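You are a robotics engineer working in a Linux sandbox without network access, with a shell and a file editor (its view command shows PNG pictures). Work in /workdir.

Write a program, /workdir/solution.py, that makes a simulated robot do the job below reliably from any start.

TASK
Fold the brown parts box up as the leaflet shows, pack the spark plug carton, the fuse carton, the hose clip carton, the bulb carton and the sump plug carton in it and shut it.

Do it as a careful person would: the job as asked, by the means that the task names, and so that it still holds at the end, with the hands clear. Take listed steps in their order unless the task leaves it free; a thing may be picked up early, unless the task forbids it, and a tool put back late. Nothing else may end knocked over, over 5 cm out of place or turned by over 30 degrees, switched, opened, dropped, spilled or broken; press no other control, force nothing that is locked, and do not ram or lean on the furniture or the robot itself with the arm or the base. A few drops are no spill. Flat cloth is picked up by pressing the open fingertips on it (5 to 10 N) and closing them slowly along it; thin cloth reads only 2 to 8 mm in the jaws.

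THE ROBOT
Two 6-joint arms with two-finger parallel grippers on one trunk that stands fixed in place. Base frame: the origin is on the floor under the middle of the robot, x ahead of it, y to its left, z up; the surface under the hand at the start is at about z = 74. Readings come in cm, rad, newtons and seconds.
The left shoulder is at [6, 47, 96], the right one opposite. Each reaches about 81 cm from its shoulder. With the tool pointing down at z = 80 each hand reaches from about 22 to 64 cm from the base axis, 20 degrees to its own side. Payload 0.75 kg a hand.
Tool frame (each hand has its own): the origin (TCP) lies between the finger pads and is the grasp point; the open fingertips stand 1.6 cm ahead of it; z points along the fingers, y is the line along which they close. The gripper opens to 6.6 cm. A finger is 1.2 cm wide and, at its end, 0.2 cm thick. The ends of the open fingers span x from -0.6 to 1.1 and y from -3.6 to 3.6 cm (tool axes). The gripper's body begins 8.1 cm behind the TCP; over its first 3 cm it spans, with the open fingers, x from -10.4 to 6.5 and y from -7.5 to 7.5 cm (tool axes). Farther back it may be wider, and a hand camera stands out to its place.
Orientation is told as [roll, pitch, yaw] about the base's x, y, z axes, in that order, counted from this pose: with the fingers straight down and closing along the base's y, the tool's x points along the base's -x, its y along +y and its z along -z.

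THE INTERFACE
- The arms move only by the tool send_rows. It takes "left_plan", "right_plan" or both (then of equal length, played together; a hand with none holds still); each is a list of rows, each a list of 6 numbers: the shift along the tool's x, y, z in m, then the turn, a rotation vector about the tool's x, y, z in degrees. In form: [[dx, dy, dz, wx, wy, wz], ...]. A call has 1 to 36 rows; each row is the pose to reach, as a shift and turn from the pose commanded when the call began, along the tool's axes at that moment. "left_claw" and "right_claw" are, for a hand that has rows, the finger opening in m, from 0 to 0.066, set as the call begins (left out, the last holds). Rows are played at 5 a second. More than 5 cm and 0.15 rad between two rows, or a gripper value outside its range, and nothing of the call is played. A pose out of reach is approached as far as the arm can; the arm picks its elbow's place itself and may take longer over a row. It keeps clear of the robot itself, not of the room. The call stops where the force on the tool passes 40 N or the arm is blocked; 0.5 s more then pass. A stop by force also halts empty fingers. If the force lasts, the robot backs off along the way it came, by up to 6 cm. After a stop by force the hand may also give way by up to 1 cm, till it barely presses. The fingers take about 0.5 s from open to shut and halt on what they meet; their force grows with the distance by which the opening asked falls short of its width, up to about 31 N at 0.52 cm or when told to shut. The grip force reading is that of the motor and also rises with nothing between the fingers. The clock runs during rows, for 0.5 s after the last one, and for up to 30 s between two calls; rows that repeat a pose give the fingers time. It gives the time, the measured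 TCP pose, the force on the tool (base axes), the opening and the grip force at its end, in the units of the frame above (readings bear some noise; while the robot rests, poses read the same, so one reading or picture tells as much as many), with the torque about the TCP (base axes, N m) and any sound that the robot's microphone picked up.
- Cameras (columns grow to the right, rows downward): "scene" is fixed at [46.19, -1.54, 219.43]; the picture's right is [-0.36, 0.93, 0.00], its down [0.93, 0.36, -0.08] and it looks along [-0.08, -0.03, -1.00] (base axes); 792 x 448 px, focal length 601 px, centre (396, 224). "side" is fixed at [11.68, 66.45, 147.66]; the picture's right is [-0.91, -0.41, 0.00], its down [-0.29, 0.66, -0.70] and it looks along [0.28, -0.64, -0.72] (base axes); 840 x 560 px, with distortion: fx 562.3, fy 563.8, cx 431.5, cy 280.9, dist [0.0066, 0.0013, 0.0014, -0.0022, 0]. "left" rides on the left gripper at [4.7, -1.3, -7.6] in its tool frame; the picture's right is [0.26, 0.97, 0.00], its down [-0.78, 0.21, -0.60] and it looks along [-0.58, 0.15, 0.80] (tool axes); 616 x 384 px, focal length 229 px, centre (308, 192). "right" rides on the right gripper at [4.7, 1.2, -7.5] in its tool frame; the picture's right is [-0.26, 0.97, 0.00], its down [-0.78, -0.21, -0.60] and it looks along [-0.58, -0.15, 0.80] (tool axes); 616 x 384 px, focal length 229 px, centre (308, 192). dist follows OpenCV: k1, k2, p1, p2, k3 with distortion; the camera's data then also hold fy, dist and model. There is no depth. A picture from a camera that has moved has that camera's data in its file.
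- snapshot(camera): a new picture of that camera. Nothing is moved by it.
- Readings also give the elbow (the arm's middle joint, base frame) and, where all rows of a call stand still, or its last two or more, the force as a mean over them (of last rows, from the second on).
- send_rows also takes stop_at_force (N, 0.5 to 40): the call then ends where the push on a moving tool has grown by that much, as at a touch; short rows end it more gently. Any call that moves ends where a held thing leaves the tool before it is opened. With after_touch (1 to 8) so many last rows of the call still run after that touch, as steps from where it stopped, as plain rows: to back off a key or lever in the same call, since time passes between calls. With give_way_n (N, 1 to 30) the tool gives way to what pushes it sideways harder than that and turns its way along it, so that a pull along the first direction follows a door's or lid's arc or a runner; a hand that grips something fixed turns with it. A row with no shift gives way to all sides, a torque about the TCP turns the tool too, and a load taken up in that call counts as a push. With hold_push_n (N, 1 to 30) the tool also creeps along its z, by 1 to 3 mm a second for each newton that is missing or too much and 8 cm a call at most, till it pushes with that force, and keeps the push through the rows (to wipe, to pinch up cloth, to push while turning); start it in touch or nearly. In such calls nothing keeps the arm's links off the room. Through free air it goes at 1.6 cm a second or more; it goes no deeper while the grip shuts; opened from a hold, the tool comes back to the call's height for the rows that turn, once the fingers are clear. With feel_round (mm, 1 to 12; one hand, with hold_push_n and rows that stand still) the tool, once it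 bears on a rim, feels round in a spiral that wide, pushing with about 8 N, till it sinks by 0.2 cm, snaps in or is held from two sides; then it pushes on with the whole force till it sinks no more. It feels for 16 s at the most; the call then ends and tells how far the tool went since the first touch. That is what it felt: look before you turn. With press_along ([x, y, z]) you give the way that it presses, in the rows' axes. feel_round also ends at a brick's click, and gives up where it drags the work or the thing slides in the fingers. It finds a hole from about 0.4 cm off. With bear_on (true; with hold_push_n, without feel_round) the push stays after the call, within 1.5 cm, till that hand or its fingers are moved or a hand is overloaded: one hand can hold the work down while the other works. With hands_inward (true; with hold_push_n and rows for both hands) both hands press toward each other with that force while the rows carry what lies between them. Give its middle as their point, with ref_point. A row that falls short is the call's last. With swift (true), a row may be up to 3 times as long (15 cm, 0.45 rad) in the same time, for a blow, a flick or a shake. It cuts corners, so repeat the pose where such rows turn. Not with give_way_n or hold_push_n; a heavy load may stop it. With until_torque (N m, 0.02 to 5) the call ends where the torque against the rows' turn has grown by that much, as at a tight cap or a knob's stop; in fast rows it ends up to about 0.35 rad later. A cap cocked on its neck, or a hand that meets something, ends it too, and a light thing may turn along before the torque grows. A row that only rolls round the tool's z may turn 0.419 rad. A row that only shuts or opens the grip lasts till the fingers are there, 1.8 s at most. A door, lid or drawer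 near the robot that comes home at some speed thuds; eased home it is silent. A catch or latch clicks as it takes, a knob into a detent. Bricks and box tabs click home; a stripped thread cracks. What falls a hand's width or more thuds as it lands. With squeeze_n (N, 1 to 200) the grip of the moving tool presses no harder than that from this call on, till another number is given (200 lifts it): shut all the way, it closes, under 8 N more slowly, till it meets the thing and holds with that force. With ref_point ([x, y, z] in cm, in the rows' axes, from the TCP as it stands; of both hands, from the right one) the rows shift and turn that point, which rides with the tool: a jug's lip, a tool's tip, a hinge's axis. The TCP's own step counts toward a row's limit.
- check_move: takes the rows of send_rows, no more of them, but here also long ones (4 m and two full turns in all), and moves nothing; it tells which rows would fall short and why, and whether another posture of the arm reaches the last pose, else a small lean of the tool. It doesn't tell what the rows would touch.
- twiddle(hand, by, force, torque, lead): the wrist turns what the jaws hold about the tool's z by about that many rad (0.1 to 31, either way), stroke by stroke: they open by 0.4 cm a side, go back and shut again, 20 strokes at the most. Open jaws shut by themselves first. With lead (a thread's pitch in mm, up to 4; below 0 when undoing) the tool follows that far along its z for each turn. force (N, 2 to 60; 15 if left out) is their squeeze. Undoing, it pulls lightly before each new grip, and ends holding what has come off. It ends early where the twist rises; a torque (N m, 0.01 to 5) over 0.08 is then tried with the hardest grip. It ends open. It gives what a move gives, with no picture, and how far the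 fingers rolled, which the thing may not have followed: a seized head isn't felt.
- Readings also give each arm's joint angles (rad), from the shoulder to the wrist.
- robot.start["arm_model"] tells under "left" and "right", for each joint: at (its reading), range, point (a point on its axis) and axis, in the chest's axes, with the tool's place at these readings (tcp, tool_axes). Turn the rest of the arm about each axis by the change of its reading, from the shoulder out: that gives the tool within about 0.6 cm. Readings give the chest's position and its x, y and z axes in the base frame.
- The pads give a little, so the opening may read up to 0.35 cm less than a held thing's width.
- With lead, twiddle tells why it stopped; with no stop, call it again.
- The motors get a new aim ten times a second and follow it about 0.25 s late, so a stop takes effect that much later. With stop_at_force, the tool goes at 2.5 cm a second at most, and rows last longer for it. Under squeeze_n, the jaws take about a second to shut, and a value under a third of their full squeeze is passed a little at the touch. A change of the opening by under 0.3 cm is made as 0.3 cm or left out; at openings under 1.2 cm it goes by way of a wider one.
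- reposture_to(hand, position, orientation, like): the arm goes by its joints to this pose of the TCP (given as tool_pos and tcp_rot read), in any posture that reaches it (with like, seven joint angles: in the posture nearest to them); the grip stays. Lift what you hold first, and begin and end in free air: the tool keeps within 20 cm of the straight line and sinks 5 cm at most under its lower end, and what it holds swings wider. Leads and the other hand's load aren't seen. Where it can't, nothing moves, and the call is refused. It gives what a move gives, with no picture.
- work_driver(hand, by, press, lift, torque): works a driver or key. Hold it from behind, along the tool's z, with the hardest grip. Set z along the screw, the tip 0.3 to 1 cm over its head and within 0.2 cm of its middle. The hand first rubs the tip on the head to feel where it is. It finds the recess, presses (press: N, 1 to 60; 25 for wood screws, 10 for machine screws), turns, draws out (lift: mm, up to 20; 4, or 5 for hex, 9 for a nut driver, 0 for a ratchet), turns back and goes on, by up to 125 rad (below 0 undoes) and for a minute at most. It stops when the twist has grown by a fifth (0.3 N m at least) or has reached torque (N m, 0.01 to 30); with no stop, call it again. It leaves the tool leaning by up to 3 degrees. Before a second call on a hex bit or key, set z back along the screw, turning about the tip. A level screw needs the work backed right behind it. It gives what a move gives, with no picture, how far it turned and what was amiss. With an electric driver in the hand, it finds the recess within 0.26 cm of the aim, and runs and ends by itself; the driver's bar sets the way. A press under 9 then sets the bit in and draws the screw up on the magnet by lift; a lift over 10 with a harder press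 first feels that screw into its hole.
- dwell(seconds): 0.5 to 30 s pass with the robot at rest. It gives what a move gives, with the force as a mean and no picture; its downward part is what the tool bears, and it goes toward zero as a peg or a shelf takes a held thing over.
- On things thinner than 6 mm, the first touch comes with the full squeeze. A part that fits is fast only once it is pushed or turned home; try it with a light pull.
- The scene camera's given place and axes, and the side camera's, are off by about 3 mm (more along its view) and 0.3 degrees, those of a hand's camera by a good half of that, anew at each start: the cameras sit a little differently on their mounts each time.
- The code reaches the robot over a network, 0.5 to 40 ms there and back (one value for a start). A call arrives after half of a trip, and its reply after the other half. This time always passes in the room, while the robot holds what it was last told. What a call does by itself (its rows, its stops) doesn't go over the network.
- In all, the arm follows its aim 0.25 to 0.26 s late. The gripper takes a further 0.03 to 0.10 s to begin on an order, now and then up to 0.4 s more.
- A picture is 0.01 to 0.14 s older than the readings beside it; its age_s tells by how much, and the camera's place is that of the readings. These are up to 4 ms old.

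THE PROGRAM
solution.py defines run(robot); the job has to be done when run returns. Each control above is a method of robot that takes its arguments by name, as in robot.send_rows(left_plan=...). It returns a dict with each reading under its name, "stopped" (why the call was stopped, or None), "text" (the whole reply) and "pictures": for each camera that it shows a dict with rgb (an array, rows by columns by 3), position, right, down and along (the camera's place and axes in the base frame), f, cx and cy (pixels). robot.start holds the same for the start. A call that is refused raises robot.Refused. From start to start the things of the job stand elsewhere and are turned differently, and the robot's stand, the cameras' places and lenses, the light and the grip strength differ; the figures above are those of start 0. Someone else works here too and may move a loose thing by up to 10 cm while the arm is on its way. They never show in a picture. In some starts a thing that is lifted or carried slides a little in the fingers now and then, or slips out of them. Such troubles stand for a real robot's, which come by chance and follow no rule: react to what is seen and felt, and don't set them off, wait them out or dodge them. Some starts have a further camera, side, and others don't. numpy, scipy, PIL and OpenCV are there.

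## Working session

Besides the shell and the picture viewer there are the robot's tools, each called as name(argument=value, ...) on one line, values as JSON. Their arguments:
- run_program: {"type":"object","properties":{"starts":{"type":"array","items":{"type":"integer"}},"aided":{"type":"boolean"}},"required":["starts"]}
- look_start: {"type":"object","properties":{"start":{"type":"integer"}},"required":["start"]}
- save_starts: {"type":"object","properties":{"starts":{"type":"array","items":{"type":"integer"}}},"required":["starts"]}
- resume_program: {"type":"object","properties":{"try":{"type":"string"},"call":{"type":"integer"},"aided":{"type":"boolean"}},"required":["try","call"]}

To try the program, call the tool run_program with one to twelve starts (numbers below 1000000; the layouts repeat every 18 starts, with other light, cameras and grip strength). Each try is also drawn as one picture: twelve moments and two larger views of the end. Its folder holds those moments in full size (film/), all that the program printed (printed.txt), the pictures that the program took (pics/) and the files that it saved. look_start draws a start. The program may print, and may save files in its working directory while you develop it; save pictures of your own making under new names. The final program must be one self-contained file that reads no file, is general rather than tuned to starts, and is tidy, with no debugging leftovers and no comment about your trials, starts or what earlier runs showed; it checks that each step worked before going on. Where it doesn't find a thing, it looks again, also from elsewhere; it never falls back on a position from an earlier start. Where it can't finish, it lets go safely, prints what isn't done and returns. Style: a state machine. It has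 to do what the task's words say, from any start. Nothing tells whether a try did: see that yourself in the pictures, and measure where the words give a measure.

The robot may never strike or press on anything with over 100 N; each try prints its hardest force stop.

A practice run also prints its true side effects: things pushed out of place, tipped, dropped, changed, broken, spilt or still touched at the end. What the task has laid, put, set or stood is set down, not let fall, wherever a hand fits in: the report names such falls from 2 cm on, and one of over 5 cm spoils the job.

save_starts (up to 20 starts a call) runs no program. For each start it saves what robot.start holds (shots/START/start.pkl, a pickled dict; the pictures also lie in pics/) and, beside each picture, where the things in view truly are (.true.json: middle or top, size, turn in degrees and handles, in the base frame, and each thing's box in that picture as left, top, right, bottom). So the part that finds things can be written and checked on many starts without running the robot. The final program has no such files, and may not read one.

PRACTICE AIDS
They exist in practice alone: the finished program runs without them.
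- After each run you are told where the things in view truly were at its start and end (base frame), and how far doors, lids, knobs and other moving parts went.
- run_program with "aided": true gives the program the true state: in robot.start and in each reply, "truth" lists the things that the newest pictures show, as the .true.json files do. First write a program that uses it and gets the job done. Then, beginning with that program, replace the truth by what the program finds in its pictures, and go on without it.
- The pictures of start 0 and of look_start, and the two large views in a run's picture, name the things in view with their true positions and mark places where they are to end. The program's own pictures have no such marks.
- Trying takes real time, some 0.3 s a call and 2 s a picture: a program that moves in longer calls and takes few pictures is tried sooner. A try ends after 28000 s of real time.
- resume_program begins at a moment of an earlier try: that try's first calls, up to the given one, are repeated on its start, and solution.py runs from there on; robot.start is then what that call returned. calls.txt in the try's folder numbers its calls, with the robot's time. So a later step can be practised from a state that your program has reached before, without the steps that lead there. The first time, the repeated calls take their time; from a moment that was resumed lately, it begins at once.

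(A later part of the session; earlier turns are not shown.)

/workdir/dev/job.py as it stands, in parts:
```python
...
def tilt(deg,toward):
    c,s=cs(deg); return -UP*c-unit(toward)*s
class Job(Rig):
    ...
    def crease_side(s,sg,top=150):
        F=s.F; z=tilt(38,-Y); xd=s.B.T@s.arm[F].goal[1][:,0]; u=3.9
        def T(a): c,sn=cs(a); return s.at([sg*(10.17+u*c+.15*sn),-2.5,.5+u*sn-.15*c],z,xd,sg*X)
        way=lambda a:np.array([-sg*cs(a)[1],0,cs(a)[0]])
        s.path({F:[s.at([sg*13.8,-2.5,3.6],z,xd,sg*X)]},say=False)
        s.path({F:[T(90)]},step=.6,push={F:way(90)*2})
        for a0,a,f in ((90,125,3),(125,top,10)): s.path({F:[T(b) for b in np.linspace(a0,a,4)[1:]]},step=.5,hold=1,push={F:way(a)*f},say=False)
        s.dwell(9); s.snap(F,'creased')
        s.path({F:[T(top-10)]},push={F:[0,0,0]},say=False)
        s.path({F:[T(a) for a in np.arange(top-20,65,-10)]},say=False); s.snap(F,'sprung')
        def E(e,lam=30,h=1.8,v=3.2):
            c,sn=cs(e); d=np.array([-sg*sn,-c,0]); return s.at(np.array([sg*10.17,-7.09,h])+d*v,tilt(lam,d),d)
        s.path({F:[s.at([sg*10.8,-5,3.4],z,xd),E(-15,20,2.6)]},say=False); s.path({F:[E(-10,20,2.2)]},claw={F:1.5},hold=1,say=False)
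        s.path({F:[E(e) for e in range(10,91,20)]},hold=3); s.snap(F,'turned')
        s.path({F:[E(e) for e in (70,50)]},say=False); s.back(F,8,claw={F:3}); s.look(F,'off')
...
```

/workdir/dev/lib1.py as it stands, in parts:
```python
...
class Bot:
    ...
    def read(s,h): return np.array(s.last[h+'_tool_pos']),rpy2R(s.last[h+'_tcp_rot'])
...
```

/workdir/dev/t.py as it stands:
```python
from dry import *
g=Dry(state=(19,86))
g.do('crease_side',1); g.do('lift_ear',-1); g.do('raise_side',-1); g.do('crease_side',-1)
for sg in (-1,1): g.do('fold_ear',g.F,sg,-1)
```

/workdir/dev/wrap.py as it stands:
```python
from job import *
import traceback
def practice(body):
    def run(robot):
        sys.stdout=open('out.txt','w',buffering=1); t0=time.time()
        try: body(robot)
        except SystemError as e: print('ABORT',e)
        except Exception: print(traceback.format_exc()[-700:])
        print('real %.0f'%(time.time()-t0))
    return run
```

```bash
cd /workdir; sed -i 's/def E(e,lam=30,h=1.8,v=3.2):/def E(e,lam=12,h=1.8,v=3.2):/; s/for e in range(10,91,20)\]/for e in range(5,86,20)]/' dev/job.py; cd dev; python t.py
```

```text
crease_side(1,) apart 0.9 low 3.9 plat 3.0 leaf 38.4 q1 0.69 roll 2.3 q4 0.3 wall 3.3 
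lift_ear(-1,) apart 7.0 low 7.7 plat 13.7 leaf 55.9 q1 0.94 roll 1.7 q4 1.0 wall 4.7 
raise_side(-1,) apart 9.8 low 3.4 plat 24.4 leaf 59.1 q1 0.96 roll 2.2 q4 0.8 wall 5.4 
crease_side(-1,) apart 0.9 low 5.5 plat 18.2 leaf 52.8 q1 0.90 roll 1.7 q4 0.7 wall 3.3 
fold_ear('left', -1, -1) apart 2.9 low 4.1 plat 19.0 leaf 51.7 q1 0.76 roll 0.4 q4 0.4 wall 1.6 
fold_ear('left', 1, -1) apart 2.9 low 4.1 plat 7.1 leaf 42.6 q1 0.66 roll 0.5 q4 0.6 wall 2.4 
```

```bash
cd /workdir; python - <<'E'
s=open('dev/job.py').read()
s=s.replace("def E(e,lam=12,h=1.8,v=3.2):","def E(e,h=1.8,v=3.2):").replace("+d*v,tilt(lam,d),d)","+d*v,tilt(16-e*.25,d),d)").replace("E(-15,20,2.6)","E(-15,2.6)").replace("E(-10,20,2.2)","E(-10,2.2)")
open('dev/job.py','w').write(s)
E
cd dev; python t.py | grep crease
```

```text
crease_side(1,) apart 2.5 low 3.9 plat 3.0 leaf 38.4 q1 0.62 roll 2.0 q4 0.3 wall 3.3 
crease_side(-1,) apart 2.5 low 5.5 plat 18.2 leaf 52.8 q1 0.98 roll 1.7 q4 0.7 wall 3.3 
```

resume_program(try="019_start2", call=86, aided=true)

```text
start 2: the program ran to its end; ended at 193 s after 29 calls; force stops 0; side effects: kit box is still touched; picture: runs/027_start2/film.png
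truly, at the start (base frame, cm): brown parts box middle [41.0, 2.0, 74.1], turned 172.0 degrees; spark plug carton middle [27.0, 41.8, 75.1], turned 19.0 degrees; brown parts box inside top [40.9, 1.8, 74.3], turned 172.0 degrees; fuse carton middle [42.8, 44.6, 75.0], turned 35.0 degrees; hose clip carton middle [54.2, 31.7, 75.2], turned 151.0 degrees; bulb carton middle [44.2, -41.0, 75.1], turned -85.0 degrees; sump plug carton middle [33.6, -35.9, 75.1], turned 161.0 degrees; brown parts box back wall middle [39.5, -8.0, 74.1], turned to -0.0 degrees (shut 90.0, open 0.0); brown parts box right back ear middle [26.9, -6.1, 74.1], turned to 0.0 degrees (shut 90.0, open 0.0); brown parts box right side middle [28.3, 3.8, 74.1], turned to 0.0 degrees (shut 90.0, open 0.0); brown parts box lid middle [38.2, -17.5, 74.1], turned to -0.0 degrees (shut 90.0, open 0.0); brown parts box right lid wing middle [26.5, -16.1, 74.1], turned to 0.0 degrees (shut 90.0, open 0.0); brown parts box inner wall middle [43.3, 17.8, 74.1], turned to -0.0 degrees (shut 90.0, open 0.0); brown parts box right front ear middle [29.7, 13.7, 74.1], turned to -0.0 degrees (shut 90.0, open 0.0); brown parts box wall top middle [42.9, 14.9, 74.1], turned to -0.0 degrees (shut 90.0, open 0.0); brown parts box left back ear middle [52.2, -9.8, 74.1], turned to 0.0 degrees (shut 90.0, open 0.0)
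truly, at the end (base frame, cm): brown parts box middle [40.6, 3.8, 74.1], turned 169.0 degrees; spark plug carton middle [27.0, 41.8, 75.1], turned 19.0 degrees; brown parts box inside top [40.6, 3.7, 74.3], turned 169.0 degrees; fuse carton middle [42.8, 44.6, 75.0], turned 35.0 degrees; hose clip carton middle [54.2, 31.7, 75.2], turned 151.0 degrees; bulb carton middle [44.2, -41.0, 75.1], turned -85.0 degrees; sump plug carton middle [33.6, -35.9, 75.1], turned 161.0 degrees; brown parts box back wall middle [38.7, -6.1, 74.2], turned to 0.2 degrees (shut 90.0, open 0.0); brown parts box left front ear middle [55.1, 11.2, 74.2], turned to 0.3 degrees (shut 90.0, open 0.0); brown parts box inner wall middle [43.7, 19.5, 74.2], turned to 0.1 degrees (shut 90.0, open 0.0); brown parts box wall top middle [43.1, 16.7, 74.2], turned to 0.1 degrees (shut 90.0, open 0.0); brown parts box front wall middle [42.6, 13.7, 74.1], turned to -0.0 degrees (shut 90.0, open 0.0); brown parts box left side middle [53.2, 1.4, 74.2], turned to 0.2 degrees (shut 90.0, open 0.0); brown parts box right side middle [28.6, 6.2, 75.7], turned to 36.5 degrees (shut 90.0, open 0.0); brown parts box left back ear middle [51.3, -8.4, 74.2], turned to 0.6 degrees (shut 90.0, open 0.0); brown parts box right back ear middle [26.6, -3.6, 75.6], turned to -2.8 degrees (shut 90.0, open 0.0)
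truly, parts that move: brown parts box back wall turns from 90 (shut) to 0 (open) degrees: -0 at the start, -0 to 0.2 on the way, 0.2 at the end; brown parts box right back ear turns from 90 (shut) to 0 (open) degrees: 0 at the start, -49.3 to 0.2 on the way, -2.8 at the end; brown parts box right side turns from 90 (shut) to 0 (open) degrees: 0 at the start, 0 to 152.2 on the way, 36.5 at the end; brown parts box lid turns from 90 (shut) to 0 (open) degrees: -0 at the start, -0.2 to -0 on the way, -0.2 at the end; brown parts box right lid wing turns from 90 (shut) to 0 (open) degrees: 0 at the start, 0 to 0 on the way, 0 at the end; brown parts box inner wall turns from 90 (shut) to 0 (open) degrees: -0 at the start, -0.1 to 0.1 on the way, 0.1 at the end; brown parts box right front ear turns from 90 (shut) to 0 (open) degrees: -0 at the start, -49.2 to 136.6 on the way, 71.9 at the end; brown parts box wall top turns from 90 (shut) to 0 (open) degrees: -0 at the start, -0 to 0.7 on the way, 0.1 at the end
```

```bash
cd /workdir; cat runs/027*/out.txt
```

```text
(88) l 6.7 -2.8 4.4 off -0.30 -0.25 -0.04 F 3 -2 1 g6.6
[92] creased 40.0 3.9 179 0 side+=152 fear+=-49 bear+=-49
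[95] sprung  side+=90 fear+=-22 bear+=-24
(98) l 6.9 -7.7 1.7 off -0.03 -0.30 -0.10 F -2 -1 1 g1.5
[99] turned 40.6 3.8 169 0 side+=34 fear+=137 bear+=-2
[102] off  side+=36 fear+=72
    fit 30 189 0.62 40.11 4.34 74.12 173.7
[115] ear  
    fit 11 77 0.95 40.02 3.26 73.60 178.3
ABORT fear- 0.3
real 92
```

```bash
cd /workdir; ls; ls dev; ls runs; wc -l dev/*.py; cat solution.py
```

```text
dev
pics
runs
shots
solution.py
start0
__pycache__
coll.py
core.py
dry.py
grip.py
job.py
kin.py
lib0.py
lib1.py
mosaic.pkl
mosaic.py
ortho.py
ov0.png
ov1.png
overview.py
p1.py
parts.py
show.py
side0.png
t.py
t1.py
t2.py
t3.py
t4.py
t5.py
t6.py
t7.py
v.png
vis1.py
wrap.py
002_start9
003_start9
004_start2
005_start2
006_start14
007_start2
008_start2
009_start2
010_start2
011_start2
012_start2
013_start2
014_start2
015_start2
016_start2
017_start2
018_start2
019_start2
020_start2
021_start2
022_start2
023_start2
024_start2
025_start2
026_start2
027_start2
   25 dev/coll.py
  200 dev/core.py
   35 dev/dry.py
   20 dev/grip.py
  129 dev/job.py
   16 dev/kin.py
   29 dev/lib0.py
   66 dev/lib1.py
   62 dev/mosaic.py
   18 dev/ortho.py
   17 dev/overview.py
   18 dev/p1.py
   15 dev/parts.py
   16 dev/show.py
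    4 dev/t.py
   16 dev/t1.py
   10 dev/t2.py
   39 dev/t3.py
   13 dev/t4.py
   14 dev/t5.py
    9 dev/t6.py
   20 dev/t7.py
  117 dev/vis1.py
   10 dev/wrap.py
  918 total
import sys; sys.path.insert(0,'/workdir/dev')
from wrap import *
@practice
def run(robot):
    g=Job(robot); g.resume(19,86)
    g.crease_side(1); g.lift_ear(-1); g.raise_side(-1); g.crease_side(-1)
    for sg in (-1,1): g.fold_ear(g.F,sg,-1)
    g.need('side+',83); g.need('side-',83); g.need('fear+',70); g.need('fear-',70)
    g.pry(g.F,0,-18.57,-7.42,top=33,curl=.6); g.look(g.F,'pried'); g.need('front',3)
    g.raise_front(); g.roll_front()
    g.snap('side')
```

```bash
cd /workdir; cat dev/job.py
```

```text
from core import *
X,Y=np.array([1.,0,0]),np.array([0,1.,0])
def tilt(deg,toward):
    c,s=cs(deg); return -UP*c-unit(toward)*s
class Job(Rig):
    F,K='left','right'
    def at(s,pt,z,x,finger=None,gap=6.6,depth=1.6):
        """pose that brings a fingertip (the one on the side `finger`; else the point between them) to pt"""
        R=frame(s.B@z,x=s.B@np.array(x,float)); y=0 if finger is None else gap/2*np.sign(R[:,1]@(s.B@finger))
        return s.c+s.B@np.array(pt,float)-R@[.25,y,depth],R
    def up(s,h,dz,**kw): p,R=s.arm[h].goal; s.path({h:[(p+UP*dz,R)]},step=2.5,say=False,**kw)
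    def back(s,h,d,**kw): p,R=s.arm[h].goal; s.path({h:[(p-R[:,2]*d,R)]},step=2.5,say=False,**kw)
    def relax(s,h,**kw): s.path({h:[s.arm[h].goal]},hold=2,push={h:[0,0,0]},say=False,**kw)
    def reach(s,h,pose,above,gap,**kw):
        A=s.arm[h]; A.bias[:]=0
        s.jgo({h:(pose[0]+UP*above,pose[1])},claw={h:gap},say=False,hold=0)
        s.path({h:[pose]},step=2,hold=1,learn=True,say=False); s.settle([h],say=False,**kw)
    def hold(s,h,x,y,force=22,lam=30,toward=None,xd=X,above=8,z=.3):
        zd=tilt(lam,(Y if h==s.K else -Y) if toward is None else toward)
        s.reach(h,s.at([x,y,z+1.2],zd,xd),above,0,tol=.3)
        s.path({h:[s.at([x,y,z+.25],zd,xd)]},hold=1,step=.3,say=False)
        s.path({h:[s.at([x,y,z+.25],zd,xd)]},hold=2,push={h:[0,0,-force]})
    def unhold(s,h,dz=9): s.relax(h); s.up(h,dz)
    def look(s,h,tag=''):
        r=s.snap(h,tag)
        if not r or h not in HANDS: return
        A=s.arm[h]; v=View(r['pictures'][h]); (p0,Ra),(p,R)=A.read,A.pose; D=R@Ra.T; eye=p+D@(v.p-p0); Rc=D@v.R
        b=truth_box(r['truth'])[0]
        if b and np.linalg.norm(s.c[:2]-b['centre'][:2])>1: s.follow(r)
        f=fit_cam(v,s.ang,s.B.T@(eye-s.c),s.B.T@Rc,s.B.T@(eye-s.c),.5,2,ranges=(20,12,8,5,4,3))
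        if not f: print('    no fit'); return
        e,Rb=f['cam']; M=Rc@Rb.T; c=eye-M@e; yaw=math.atan2(M[1,0],M[0,0])
        if np.linalg.norm(c-s.c)>.25: print('    fit',f['n'],f['tot'],'%.2f'%f['rms'],fmt(c,2),'%.1f'%np.degrees(yaw))
        if f['n']>60 and abs(c[2]-74)<.4: s.c=np.r_[c[:2],74]; s.B=Rz(yaw); s.keep()
    def drag(s,c,yaw,force=8):
        pts={s.F:np.array([0,-12,.55]),s.K:np.array([0,10,.55])}; R={}
        for h,pt in pts.items():
            out=unit((s.c+s.B@pt-SH[h])*[1,1,0]); R[h]=frame(tilt(22,-out),x=-out)
        T=lambda h,c,B,dz=0:(c+B@pts[h]+UP*dz-R[h]@[.25,0,1.6],R[h])
        s.jgo({h:T(h,s.c,s.B,8) for h in pts},claw={h:0 for h in pts},say=False,hold=0)
        s.path({h:[T(h,s.c,s.B,1)] for h in pts},step=2,hold=1,learn=True,say=False)
        s.path({h:[T(h,s.c,s.B)] for h in pts},step=.3,hold=2,push={h:[0,0,-force] for h in pts})
        y0=math.atan2(s.B[1,0],s.B[0,0]); dy=(yaw-y0+np.pi)%(2*np.pi)-np.pi; c=np.array([*c,74.]); n=12
        P={h:[T(h,s.c+(c-s.c)*k/n,Rz(y0+dy*k/n)) for k in range(n+1)] for h in pts}
        s.path({h:P[h][1:] for h in pts},step=2,hold=1,push={h:s.B.T@(unit(P[h][-1][0]-P[h][-2][0])*.25-UP)*force for h in pts})
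        s.c,s.B=c,Rz(yaw)
        s.path({h:[s.arm[h].goal] for h in pts},hold=2,push={h:[0,0,0] for h in pts})
        s.path({h:[T(h,s.c,s.B,12)] for h in pts},step=2.5,say=False)
    def need(s,name,lo,hi=999):
        if s.ang and not lo<=s.ang[name]<=hi: raise SystemError(f'{name} {s.ang[name]}')
    def pry(s,h,x,end,hinge,f=6,top=46,lam=12,gap=4.6,curl=0,dbg=False):
        A=s.arm[h]; d=np.sign(hinge-end); L=abs(hinge-end); z=tilt(lam,-d*Y); T=lambda y,hh:s.at([x,y,hh],z,X,-d*Y,gap)
        s.reach(h,T(end-d*.8,1.2),8,gap)
        s.path({h:[T(end-d*.5,.2)]},hold=1,step=.6,push={h:[0,0,-1]},say=False)
        s.path({h:[T(end,.2)]},hold=2,step=.3,push={h:[0,d*f,-1]},say=dbg)
        s.path({h:[T(end,.7)]},step=.08,push={h:[0,d*f,0]},say=False)
        for a in (top/3,top*2/3,top):
            c,sn=cs(a); r=L*cs(curl*a/2)[0]; s.path({h:[T(hinge-d*r*c,.3+r*sn)]},step=.35,push={h:[0,d*f*c,-f*sn]},say=dbg)
            if dbg: s.snap(h,'pry')
        s.relax(h); s.path({h:[T(end-d*1.5,.3+r*sn)]},say=False)
    def lift_ear(s,sg,**k):
        s.pry(s.F,sg*12.6,-13.08,-7.09,**k); s.look(s.F,'ear'); s.need('fear'+'+-'[sg<0],10)
    def ear_pose(s,sg,a,lam=38,pin=(3.7,1.6),back=0):
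        c,sn=cs(lam); z=tilt(lam,-Y); e=math.degrees(math.atan(cs(a)[0]*c/sn)); o,u,v,n=ear_axes(sg,a,e)
        return s.at(o+u*pin[0]+v*pin[1]-z*back,z,np.cross(n,z)*-1,depth=1.2)
    def raise_side(s,sg):
        F=s.F; z=tilt(38,-Y); P=lambda a,**k:s.ear_pose(sg,a,**k); T=lambda y,h:s.at([sg*13.87,y,h],z,X,-Y,4.6)
        s.path({F:[T(-15,3),T(-14.2,.9)]},claw={F:4.6},hold=1,learn=True,say=False)
        s.path({F:[T(-12,.8),T(-10.9,.9)]},step=.5)
        s.path({F:[P(0,back=1.3)]},claw={F:1.6},step=.4,hold=1,say=False)
        s.path({F:[P(0)]},step=.4,hold=1,say=False); s.path({F:[P(0)]},claw={F:0},hold=3)
        way=lambda a:unit(s.B.T@(P(a+1)[0]-P(a-1)[0]))
        for a0,a,f in ((0,15,3),(15,35,4.5),(35,60,4.5),(60,85,3),(85,108,1)):
            s.path({F:[P(b) for b in np.linspace(a0,a,5)[1:]]},step=.5,push={F:f*way(a)},say=False)
        s.dwell(4); s.look(F,'raised'); s.need('side'+'+-'[sg<0],90)
        s.relax(F); s.path({F:[P(90)]},claw={F:6.6},hold=1,say=False)
    def crease_side(s,sg,top=150):
        F=s.F; z=tilt(38,-Y); xd=s.B.T@s.arm[F].goal[1][:,0]; u=3.9
        def T(a): c,sn=cs(a); return s.at([sg*(10.17+u*c+.15*sn),-2.5,.5+u*sn-.15*c],z,xd,sg*X)
        way=lambda a:np.array([-sg*cs(a)[1],0,cs(a)[0]])
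        s.path({F:[s.at([sg*13.8,-2.5,3.6],z,xd,sg*X)]},say=False)
        s.path({F:[T(90)]},step=.6,push={F:way(90)*2})
        for a0,a,f in ((90,125,3),(125,top,10)): s.path({F:[T(b) for b in np.linspace(a0,a,4)[1:]]},step=.5,hold=1,push={F:way(a)*f},say=False)
        s.dwell(9); s.snap(F,'creased')
        s.path({F:[T(top-10)]},push={F:[0,0,0]},say=False)
        s.path({F:[T(a) for a in np.arange(top-20,65,-10)]},say=False); s.snap(F,'sprung')
        def E(e,h=1.8,v=3.2):
            c,sn=cs(e); d=np.array([-sg*sn,-c,0]); return s.at(np.array([sg*10.17,-7.09,h])+d*v,tilt(16-e*.25,d),d)
        s.path({F:[s.at([sg*10.8,-5,3.4],z,xd),E(-15,2.6)]},say=False); s.path({F:[E(-10,2.2)]},claw={F:1.5},hold=1,say=False)
        s.path({F:[E(e) for e in range(5,86,20)]},hold=3); s.snap(F,'turned')
        s.path({F:[E(e) for e in (70,50)]},say=False); s.back(F,8,claw={F:3}); s.look(F,'off')
    def fold_ear(s,h,sg,end,top=145,first=20):
        def T(a,out=0):
            c,sn=cs(a); d=np.array([-sg*sn,end*c,0]); n=np.array([-sg*c,-end*sn,0])
            return s.at(np.array([sg*10.17,end*7.09,1.3])+d*4.8-n*(.6+out),tilt(35,end*Y-sg*.35*X),X)
        s.reach(h,T(first,1.5),8,0,tol=.3); c,sn=cs(top)
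        s.path({h:[T(a) for a in np.r_[first:top:15,top]]},step=.9,hold=1,push={h:[-sg*c*.5,-end*sn*.5,0]}); s.dwell(8); s.snap(h,'creased')
        s.path({h:[T(a) for a in np.arange(top-10,55,-15)]},push={h:[0,0,0]},say=False); s.up(h,8); s.look(h,'off')
    def chain(s,x,c,u=3.,n=-.15):
        d=lambda a:np.array([0,-cs(a)[0],cs(a)[1]]); a=np.cumsum(c)
        return np.array([x,-7.42,.15])+5.3*d(a[0])+.68*d(a[1])+u*d(a[2])+n*d(a[2]+90)
    def raise_front(s,x=5.6):
        F=s.F; z=tilt(45,-Y); T=lambda p:s.at(p,z,X,-Y,4.6)
        G=lambda c,back=0:s.at(s.chain(x,c,2.9+back,0),tilt(90-sum(c),-Y),X,depth=1.2)
        via=lambda a,b,n=3:[G(np.array(a)+(np.array(b)-a)*k/n) for k in range(1,n+1)]
        s.jgo({F:T([x,-20.5,4])},claw={F:4.6},say=False); s.path({F:[T([x,-19.5,.9])]},hold=1,learn=True,say=False)
        s.path({F:[T([x,-17.6,.8]),T(s.chain(x,(14,5,5),3.7))]},step=.5,push={F:[0,1.5,0]},say=False); c=(32,7,6)
        s.path({F:[G(c,1.2)]},claw={F:1.6},step=.5,hold=1,say=False)
        s.path({F:[G(c)]},step=.4,hold=1,push={F:[0,0,0]},say=False); s.path({F:[G(c)]},claw={F:0},hold=3); s.snap(F,'grip')
        up=(87,6,5); s.path({F:via(c,up,5)},step=.7,push={F:[0,2,0]}); s.dwell(4); s.snap(F,'up')
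        over=(50,54,12); s.path({F:via(up,(62,25,13))+via((62,25,13),over)},step=.4,push={F:[0,2,-4]}); s.dwell(3); s.snap(F,'over')
        c=(50,27,2); s.path({F:via(over,c)},push={F:[0,0,0]},say=False); s.path({F:[G(c,1),G(c,5)]},claw={F:4},step=1,say=False); s.look(F,'off')
    def roll_front(s,x=5.6,u=3.):
        F=s.F; first=(80,25,42)
        def T(c,out=0,dz=0):
            e=c if c[0]>=first[0] else first; co,sn=cs(e[0]); slack=.15+.3*(180-e[1]-e[2])/110
            d=s.chain(x,e,u)-[x,-7.42-2.3*co-slack*sn,.15+2.3*sn]; gap=np.linalg.norm(d); lam=max(0,math.degrees(math.atan2(d[2],d[1])))
            return s.at(s.chain(x,c,u)-Y*out+UP*dz,tilt(min(lam,60),-Y),X,Y,gap),gap
        c=(47,8,20); P,gap=T(c,3); s.path({F:[T(c,7,6)[0],T(c,6,1)[0],P]},claw={F:gap},step=2,hold=1,say=False)
        s.path({F:[T(c)[0] for c in (c,(60,12,28),(72,18,36),first)]},step=.7,push={F:[0,1.5,-2]}); s.snap(F,'up')
        for c in ((80,40,50),(81,55,55),(83,68,62),(85,78,70),(87,85,78),(89,88,84)):
            P,gap=T(c); s.path({F:[P]},claw={F:gap},step=.5,astep=.06,hold=1,push={F:[0,1.5,-5]}); s.snap(F,'curl')
            if s.arm[F].F[2]>22: raise SystemError('jam')
        P=T((90,90,90))[0]; s.path({F:[P]},claw={F:0},hold=5,push={F:[0,2,-1]}); s.snap(F,'shut')
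        s.dwell(2); s.path({F:[P]},claw={F:4},hold=3,push={F:[0,0,0]}); s.up(F,8); s.look(F,'off')
    def nudge(s,sg):
        F=s.F; z=tilt(30,-Y); T=lambda x,h=4.2:s.at([sg*x,-3.5,h],z,X)
        s.jgo({F:T(13.5,9)},claw={F:0},say=False); s.path({F:[T(13.2),T(10.3)]},step=1,hold=2,push={F:[-sg*1,0,0]}); s.snap(F,'nudge')
        s.path({F:[T(13),T(13,9)]},step=1.5,push={F:[0,0,0]},say=False)
```

```bash
cd /workdir; cat dev/core.py; cat dev/wrap.py
```

```text
from vis1 import *
import sys,re
from scipy.optimize import least_squares
UP=np.array([0,0,1.])
def fmt(v,n=1): return ' '.join(f'{x:.{n}f}' for x in v)
def slerp(A,B,s): return A@Rot.from_rotvec(Rot.from_matrix(A.T@B).as_rotvec()*s).as_matrix()
def angle(A,B): return Rot.from_matrix(A.T@B).magnitude()
def jac(h,q,off=(.25,0,1.6)):
    g=-1 if h=='left' else 1
    p,R,e,w=fk(h,q); p=p+R@off; R1=Rz(g*q[0]); R3=R1@Ry(q[1]+q[2]); R4=R3@Rz(g*q[3])
    ax=np.array([g*UP,R1[:,1],R1[:,1],g*R3[:,2],R4[:,1],g*R[:,2]]); at=np.array([SH[h],SH[h],e,w,w,w])
    return np.cross(ax,p-at).T/100,ax,at
def weight(h,q):
    p,R,e,w=fk(h,q); _,ax,at=jac(h,q); G=np.zeros(6)
    for m,c,n in ((1.2,e,2),(.9,w,3),(.9,p-R[:,2]*12-R[:,0],6)): G[:n]+=m*.098*np.cross(ax[:n],c-at[:n])[:,2]
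    return G
SAG=np.array([0,.00185,.0015,.01,.0035,.0]); HY0=np.array([.0045,.002,.007,.003,.0025,.003]); HY1=np.array([0,.001,0,0,0,0])
KP=np.array([43,265,227,30,80,20.])
class Arm:
    def __init__(s,h,r):
        s.h=h; s.dq=np.zeros(6); s.t=np.zeros(3); s.w=np.zeros(3); s.gap=r[h+'_finger_gap']
        s.update(r); s.cmd=s.read; s.qc=s.q.copy(); s.qd=s.q.copy(); s.goal=s.pose; s.bias=np.zeros(6); s.dir=np.zeros(6); s.push=np.zeros(3)
    def update(s,r):
        s.read=(np.array(r[s.h+'_tool_pos']),rpy2R(r[s.h+'_tcp_rot'])); j=joints(r,s.h); q=ik(s.h,*s.read,near=j)
        s.q=j if q is None or np.abs(q-j).max()>.004 else (q+j)/2
        s.F=np.array(r[s.h+'_ft_force']); s.opening=r[s.h+'_finger_gap']
    def lag(s,q,d):
        G=weight(s.h,q); return SAG*G+d*(HY0+HY1*abs(G))
    def aim(s,q,push):
        s.dir=np.clip(s.dir+(q-s.qd)/.002,-1,1); s.qd=q
        return q+s.lag(q,s.dir)+s.bias+jac(s.h,q)[0].T@push/KP
    def true(s,q):
        p,R=fk(s.h,q+s.dq)[:2]; return p+R@s.t,R@Rot.from_rotvec(s.w).as_matrix()
    @property
    def pose(s): return s.true(s.q)
    def solve(s,p,R,near):
        R=R@Rot.from_rotvec(-s.w).as_matrix(); q=ik(s.h,p-R@s.t,R,near+s.dq)
        if q is None: raise Exception(f'reach {s.h} {p}')
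        q=q-s.dq
        if (q<LIM[:,0]).any() or (q>LIM[:,1]).any(): raise Exception(f'limit {s.h} {q}')
        return q
class Rig:
    def __init__(s,robot):
        s.r=robot; s.last=robot.start; s.log=[]; s.arm={h:Arm(h,s.last) for h in HANDS}; s.n=0
        s.c=np.zeros(3); s.B=np.eye(3); s.ang={}; s.told={}
    def snap(s,cam,tag='',say=True):
        r=s.r.snapshot(camera=cam); s.n+=1
        s.log.append(dict(tag=tag,cam=cam,pic=r['pictures'][cam],truth=r.get('truth'),state={k:v for k,v in s.last.items() if k not in('pictures','truth')},pose={h:s.arm[h].pose for h in HANDS},n=s.n))
        pickle.dump(s.log[-1],open('log.pkl','ab'))
        if r.get('truth') and say:
            b,ang,T=truth_box(r['truth']); s.ang.update(ang)
            w=b and f"{fmt(b['centre'][:2])} {b['yaw']:.0f} {b['tilt']}"; same=w==s.told.get('w'); s.told['w']=w
            print(f'[{s.n}] {tag}','' if same else w,' '.join(f'{k}={v:.0f}' for k,v in ang.items() if abs(v-s.told.get(k,0))>1.5)); s.told.update({k:v for k,v in ang.items() if abs(v-s.told.get(k,0))>1.5})
        return r
    def truth_pose(s,r):
        b,ang,T=truth_box(r['truth']); yaw=np.radians(b['yaw']); s.c=np.array([*b['centre'][:2],74.0]); s.B=Rz(yaw)
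        if 'brown parts box lid flap' in T and 'brown parts box inner wall' in T and max(map(abs,ang.values()))<1:
            d=np.array(T['brown parts box lid flap']['centre'])-T['brown parts box inner wall']['centre']; s.B=Rz(math.atan2(d[1],d[0])-np.pi/2)
    def sync(s):
        for h in HANDS:
            A=s.arm[h]; p=[27,42 if h=='left' else -42,104.]
            s.last=s.r.reposture_to(hand=h,position=p,orientation=[0,0,0]); s.n+=1
            A.update(s.last); A.cmd=(np.array(p),R0); A.qc=ik(h,*A.cmd,A.q); A.qd=A.q.copy(); A.goal=A.pose; print(A.read[0],A.qc-A.q)
    def play(s,Q,claw=None,say=True,push=None,learn=False,**kw):
        """Q: hand -> list of wanted joint vectors (reading space), one per row"""
        n=max(len(q) for q in Q.values()); Q={h:list(q)+[q[-1]]*(n-len(q)) for h,q in Q.items()}
        want=dict(Q); idx=[]; rows={h:[] for h in Q}; prev={h:s.arm[h].qc for h in Q}; q0={h:s.arm[h].q for h in Q}
        for h in Q:
            A=s.arm[h]; f=s.B@np.array(push[h],float) if push and h in push else A.push
            Q[h]=[A.aim(q,A.push+(f-A.push)*min(1,(k+1)/min(n,3))) for k,q in enumerate(Q[h])]; A.push=f
        for k in range(n):
            m=1
            while True:
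                P={h:[fk(h,prev[h]+(Q[h][k]-prev[h])*i/m)[:2] for i in range(m+1)] for h in Q}
                if all(np.linalg.norm(a[0]-b[0])<4.5 and angle(a[1],b[1])<.145 for p in P.values() for a,b in zip(p,p[1:])): break
                m+=1
            for h in Q: rows[h]+=[(prev[h]+(Q[h][k]-prev[h])*i/m,P[h][i]) for i in range(1,m+1)]; prev[h]=Q[h][k]
            idx+=[k]*m
        n=len(rows[next(iter(Q))])
        for k in range(0,n,36):
            a={}
            for h in Q:
                A=s.arm[h]; p0,Ra=A.cmd
                a[h+'_plan']=[[float(z) for z in np.r_[Ra.T@(p-p0)/100,Rot.from_matrix(Ra.T@R).as_rotvec(degrees=True)]] for q,(p,R) in rows[h][k:k+36]]
                A.qc,A.cmd=rows[h][k:k+36][-1]
                if claw and h in claw and k==0: a[h+'_claw']=claw[h]/100; A.gap=claw[h]
            s.last=s.r.send_rows(**a,**kw); s.n+=1
            for A in s.arm.values(): A.update(s.last)
            extra=[l for l in s.last['text'].split('\n') if not l.startswith(('left','right','chest','clock','stops so'))]
            if extra: print('   !!',extra)
            if s.last['stopped']:
                for h in Q: A=s.arm[h]; A.qd=A.q.copy(); A.qc=A.q+A.lag(A.q,0); A.cmd=fk(h,A.qc)[:2]
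                if 'left the tool' in s.last['text']:
                    j=idx[k+int(re.search(r'in row (\d+)',s.last['text'])[1])-1]
                    return s.play({h:q[j:] for h,q in want.items()},say=say,**kw)
                break
        for h in Q:
            A=s.arm[h]; p,R=A.pose; pc,Rc=A.true(A.qd)
            pickle.dump(dict(n=s.n,h=h,qc=A.qc,qd=A.qd,q=A.q,q0=q0[h],dir=A.dir,F=A.F,M=s.last[h+'_moment'],push=A.push),open('data.pkl','ab'))
            if learn:
                m=(abs(A.q-q0[h])>.004)&(abs(A.dir)>.9); A.bias[m]+=.8*(A.qd-A.q)[m]
            if say: print(f'({s.n}) {h[0]}',fmt(s.B.T@(p+R@[.25,0,1.6]-s.c)),'off',fmt(s.B.T@(p+R[:,2]*1.6-pc-Rc[:,2]*1.6),2),'F',fmt(s.B.T@A.F,0),f'g{A.opening:.1f}',flush=True)
        s.keep()
    def jgo(s,goals,hold=1,**kw):
        Q={}; n=1
        for h,(p,R) in goals.items():
            A=s.arm[h]; Q[h]=A.solve(p,R,A.qd); A.goal=(p,R); P=[fk(h,A.qd+(Q[h]-A.qd)*i/8)[:2] for i in range(9)]
            n=max([n]+[math.ceil(8*max(np.linalg.norm(a[0]-b[0])/3.5,angle(a[1],b[1])/.125)) for a,b in zip(P,P[1:])])
        s.play({h:[s.arm[h].qd+(q-s.arm[h].qd)*min(1,i/n) for i in range(1,n+1+hold)] for h,q in Q.items()},**kw)
    def settle(s,hs,tol=.12,tries=3,**kw):
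        for k in range(tries):
            bad=[h for h in hs if np.linalg.norm(s.arm[h].pose[0]-s.arm[h].goal[0])>tol]
            if not bad: return
            Q={}
            for h in bad:
                A=s.arm[h]; e=A.qd-A.q; same=e*A.dir>0; A.bias[same]+=e[same]; flip=~same&(abs(e)>.0012); A.bias[flip]+=e[flip]*.7; A.dir[flip]=np.sign(e[flip]); Q[h]=[A.qd]*2
            s.play(Q,**kw)
    def path(s,paths,step=1.0,astep=.1,hold=0,**kw):
        Q={}
        for h,P in paths.items():
            A=s.arm[h]; q=A.qd; Q[h]=[]; a=A.goal
            for b in P:
                m=max(1,math.ceil(np.linalg.norm(b[0]-a[0])/step),math.ceil(angle(a[1],b[1])/astep))
                for i in range(1,m+1):
                    q=A.solve(a[0]+(b[0]-a[0])*i/m,slerp(a[1],b[1],i/m),q); Q[h].append(q)
                a=b
            A.goal=a; Q[h]+=Q[h][-1:]*hold
        s.play(Q,**kw)
    def tip(s,pt,R,y=0.,x=.25,z=1.6,h=None):
        if h: s.arm[h].pt=[x,y,z]
        Rw=s.B@R; return s.c+s.B@np.array(pt,float)-Rw@[x,y,z],Rw
    def park(s,hs=HANDS,**kw): s.jgo({h:(np.array([27,42 if h=='left' else -42,102.]),R0) for h in hs},**kw)
    def calibrate(s):
        for h,g in (('left',1),('right',-1)):
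            A=s.arm[h]; obs=[]
            for d,tilt,side,roll in (((-3,10,15),.3,0,0),((2,8,10),.5,.4,70),((-6,6,10),.0,-.4,-70),((-3,2,10),.6,-.3,-20),((-4,14,11),.0,.3,30)):
                p=s.c+np.array(d)*[1,g,1]; out=unit(np.r_[(p-SH[h])[:2],0]); z=unit(-UP+out*tilt+np.cross(UP,out)*side*g)
                s.jgo({h:(p,frame(z,x=rotv(UP,roll*g)@-out))},say=False); v=View(s.snap(h,'cal',False)['pictures'][h]); p,R=A.read
                f=fit_cam(v,{},s.B.T@(v.p-s.c),s.B.T@v.R,s.B.T@(p-s.c),2,10)
                if f and f['n']>.5*f['tot']: obs.append((A.q,p,R,s.B@f['x'][:3],s.B@f['x'][3:]))
            def res(x):
                out=[]
                for q,p,R,dp,dr in obs:
                    a,b=fk(h,q+x[:6])[:2]; a=a+b@x[6:9]+x[12:15]; b=b@Rot.from_rotvec(x[9:12]).as_matrix()
                    out.append(np.r_[a-p-dp,np.degrees(Rot.from_matrix(b@R.T).as_rotvec()-dr)])
                return np.r_[(np.array(out)/[.06,.06,.06,.25,.25,.25]).ravel(),x/np.r_[[.03]*6,[.5]*3,[.05]*3,[.05]*3]]
            x=least_squares(res,np.zeros(15)).x; A.dq=x[:6]; A.w=x[9:12]; A.t=x[6:9]
            print(h,len(obs),'rms %.2f'%np.sqrt((res(x)**2).mean()),np.degrees(x[:6]),x[6:9],np.degrees(x[9:12]),x[12:])
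            s.park([h],say=False)
    def keep(s): pickle.dump((s.n,(s.arm,s.c,s.B,s.ang,s.n)),open('states.pkl','ab'))
    def resume(s,run,n):
        import glob
        f=open(glob.glob(f'/workdir/runs/{run:03d}_*/states.pkl')[0],'rb')
        while True:
            try: k,st=pickle.load(f)
            except EOFError: break
            if k<=n: s.arm,s.c,s.B,s.ang,_=st
        s.n=n
    def dwell(s,t):
        s.last=s.r.dwell(seconds=t); s.n+=1
        for A in s.arm.values(): A.update(s.last)
        s.keep()
    def follow(s,r):
        b,ang,T=truth_box(r['truth']); s.c=np.array([*b['centre'][:2],74.0]); y=np.radians(b['yaw'])
        if abs((y-math.atan2(s.B[1,0],s.B[0,0])+np.pi)%(2*np.pi)-np.pi)>.012: s.B=Rz(y)
        s.keep()
    def save(s,name):
        pickle.dump((s.arm,s.c,s.B,s.ang,s.n),open(f'{name}.state','wb')); print('== saved',name,'at call',s.n,flush=True)
    def load(s,path):
        s.arm,s.c,s.B,s.ang,s.n=pickle.load(open(path,'rb'))
def lean(deg,toward,**kw):
    """tool pointing down with its body leaning toward a horizontal direction"""
    return frame(-UP*math.cos(math.radians(deg))-unit(toward)*math.sin(math.radians(deg)),**kw)
def loadlog(run):
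    import glob
    f=open(glob.glob(f'/workdir/runs/{run:03d}_*/log.pkl')[0],'rb'); L=[]
    while True:
        try: L.append(pickle.load(f))
        except EOFError: return L
def cs(a): return math.cos(math.radians(a)),math.sin(math.radians(a))
def ear_axes(sg,s,e,end=-1):
    """u along the ear's hinge (up the side), v along the ear, n its inner normal"""
    (c,sn),(ce,se)=cs(s),cs(e); u=np.array([sg*c,0,sn]); m=np.array([-sg*sn,0,c]); y=np.array([0,end,0.])
    return np.array([sg*10.17,end*7.09,.15]),u,y*ce+m*se,m*ce-y*se
def ear_grip(g,sg,s,e,psi,flip=1,pin=(3.6,2.3)):
    o,u,v,n=ear_axes(sg,s,e); c,sn=cs(psi); R=frame(-(v*c+u*sn),x=flip*(u*c-v*sn))
    return g.tip(o+u*pin[0]+v*pin[1],R,z=.3)
def fold(g,h,pose,way,angles,f=0,fmax=15,tol=.25,step=.6,extra=None,say=True):
    """follow pose(a), learning the force along way(a)"""
    A=g.arm[h]; angles=list(angles); k=0; a0=angles.pop(0)
    for a in angles+[angles[-1]]*4:
        t=way(a); g.path({h:[pose(b) for b in np.linspace(a0,a,2+int(abs(a-a0)/8))[1:]]},step=step,hold=int(a==a0),push={h:f*t+(0 if extra is None else extra)},say=say); a0=a
        tw=g.B@t; J=jac(h,A.q)[0]; c=100*tw@J@(J.T@tw/KP); p,R=A.pose; err=(A.goal[0]+A.goal[1][:,2]*1.6-p-R[:,2]*1.6)@tw
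        if say: print(f'   a{a:.0f} f{f:.1f} e{err:.2f}')
        if a==angles[-1] and (abs(err)<tol or f>=fmax): break
        f=float(np.clip(f+np.clip(err/c,-3,3),-3,fmax))
    return f
def ear_pose(g,sg,s,lam=38,flip=1,pin=(3.6,2.4),back=0,off=0):
    c,sn=cs(lam); z=np.array([0,sn,-c]); e=math.degrees(math.atan(cs(s)[0]*c/sn)); o,u,v,n=ear_axes(sg,s,e)
    return g.tip(o+u*pin[0]+v*pin[1]-z*back-n*off,frame(z,y=-n*sg*flip),z=.3)
from job import *
import traceback
def practice(body):
    def run(robot):
        sys.stdout=open('out.txt','w',buffering=1); t0=time.time()
        try: body(robot)
        except SystemError as e: print('ABORT',e)
        except Exception: print(traceback.format_exc()[-700:])
        print('real %.0f'%(time.time()-t0))
    return run
```

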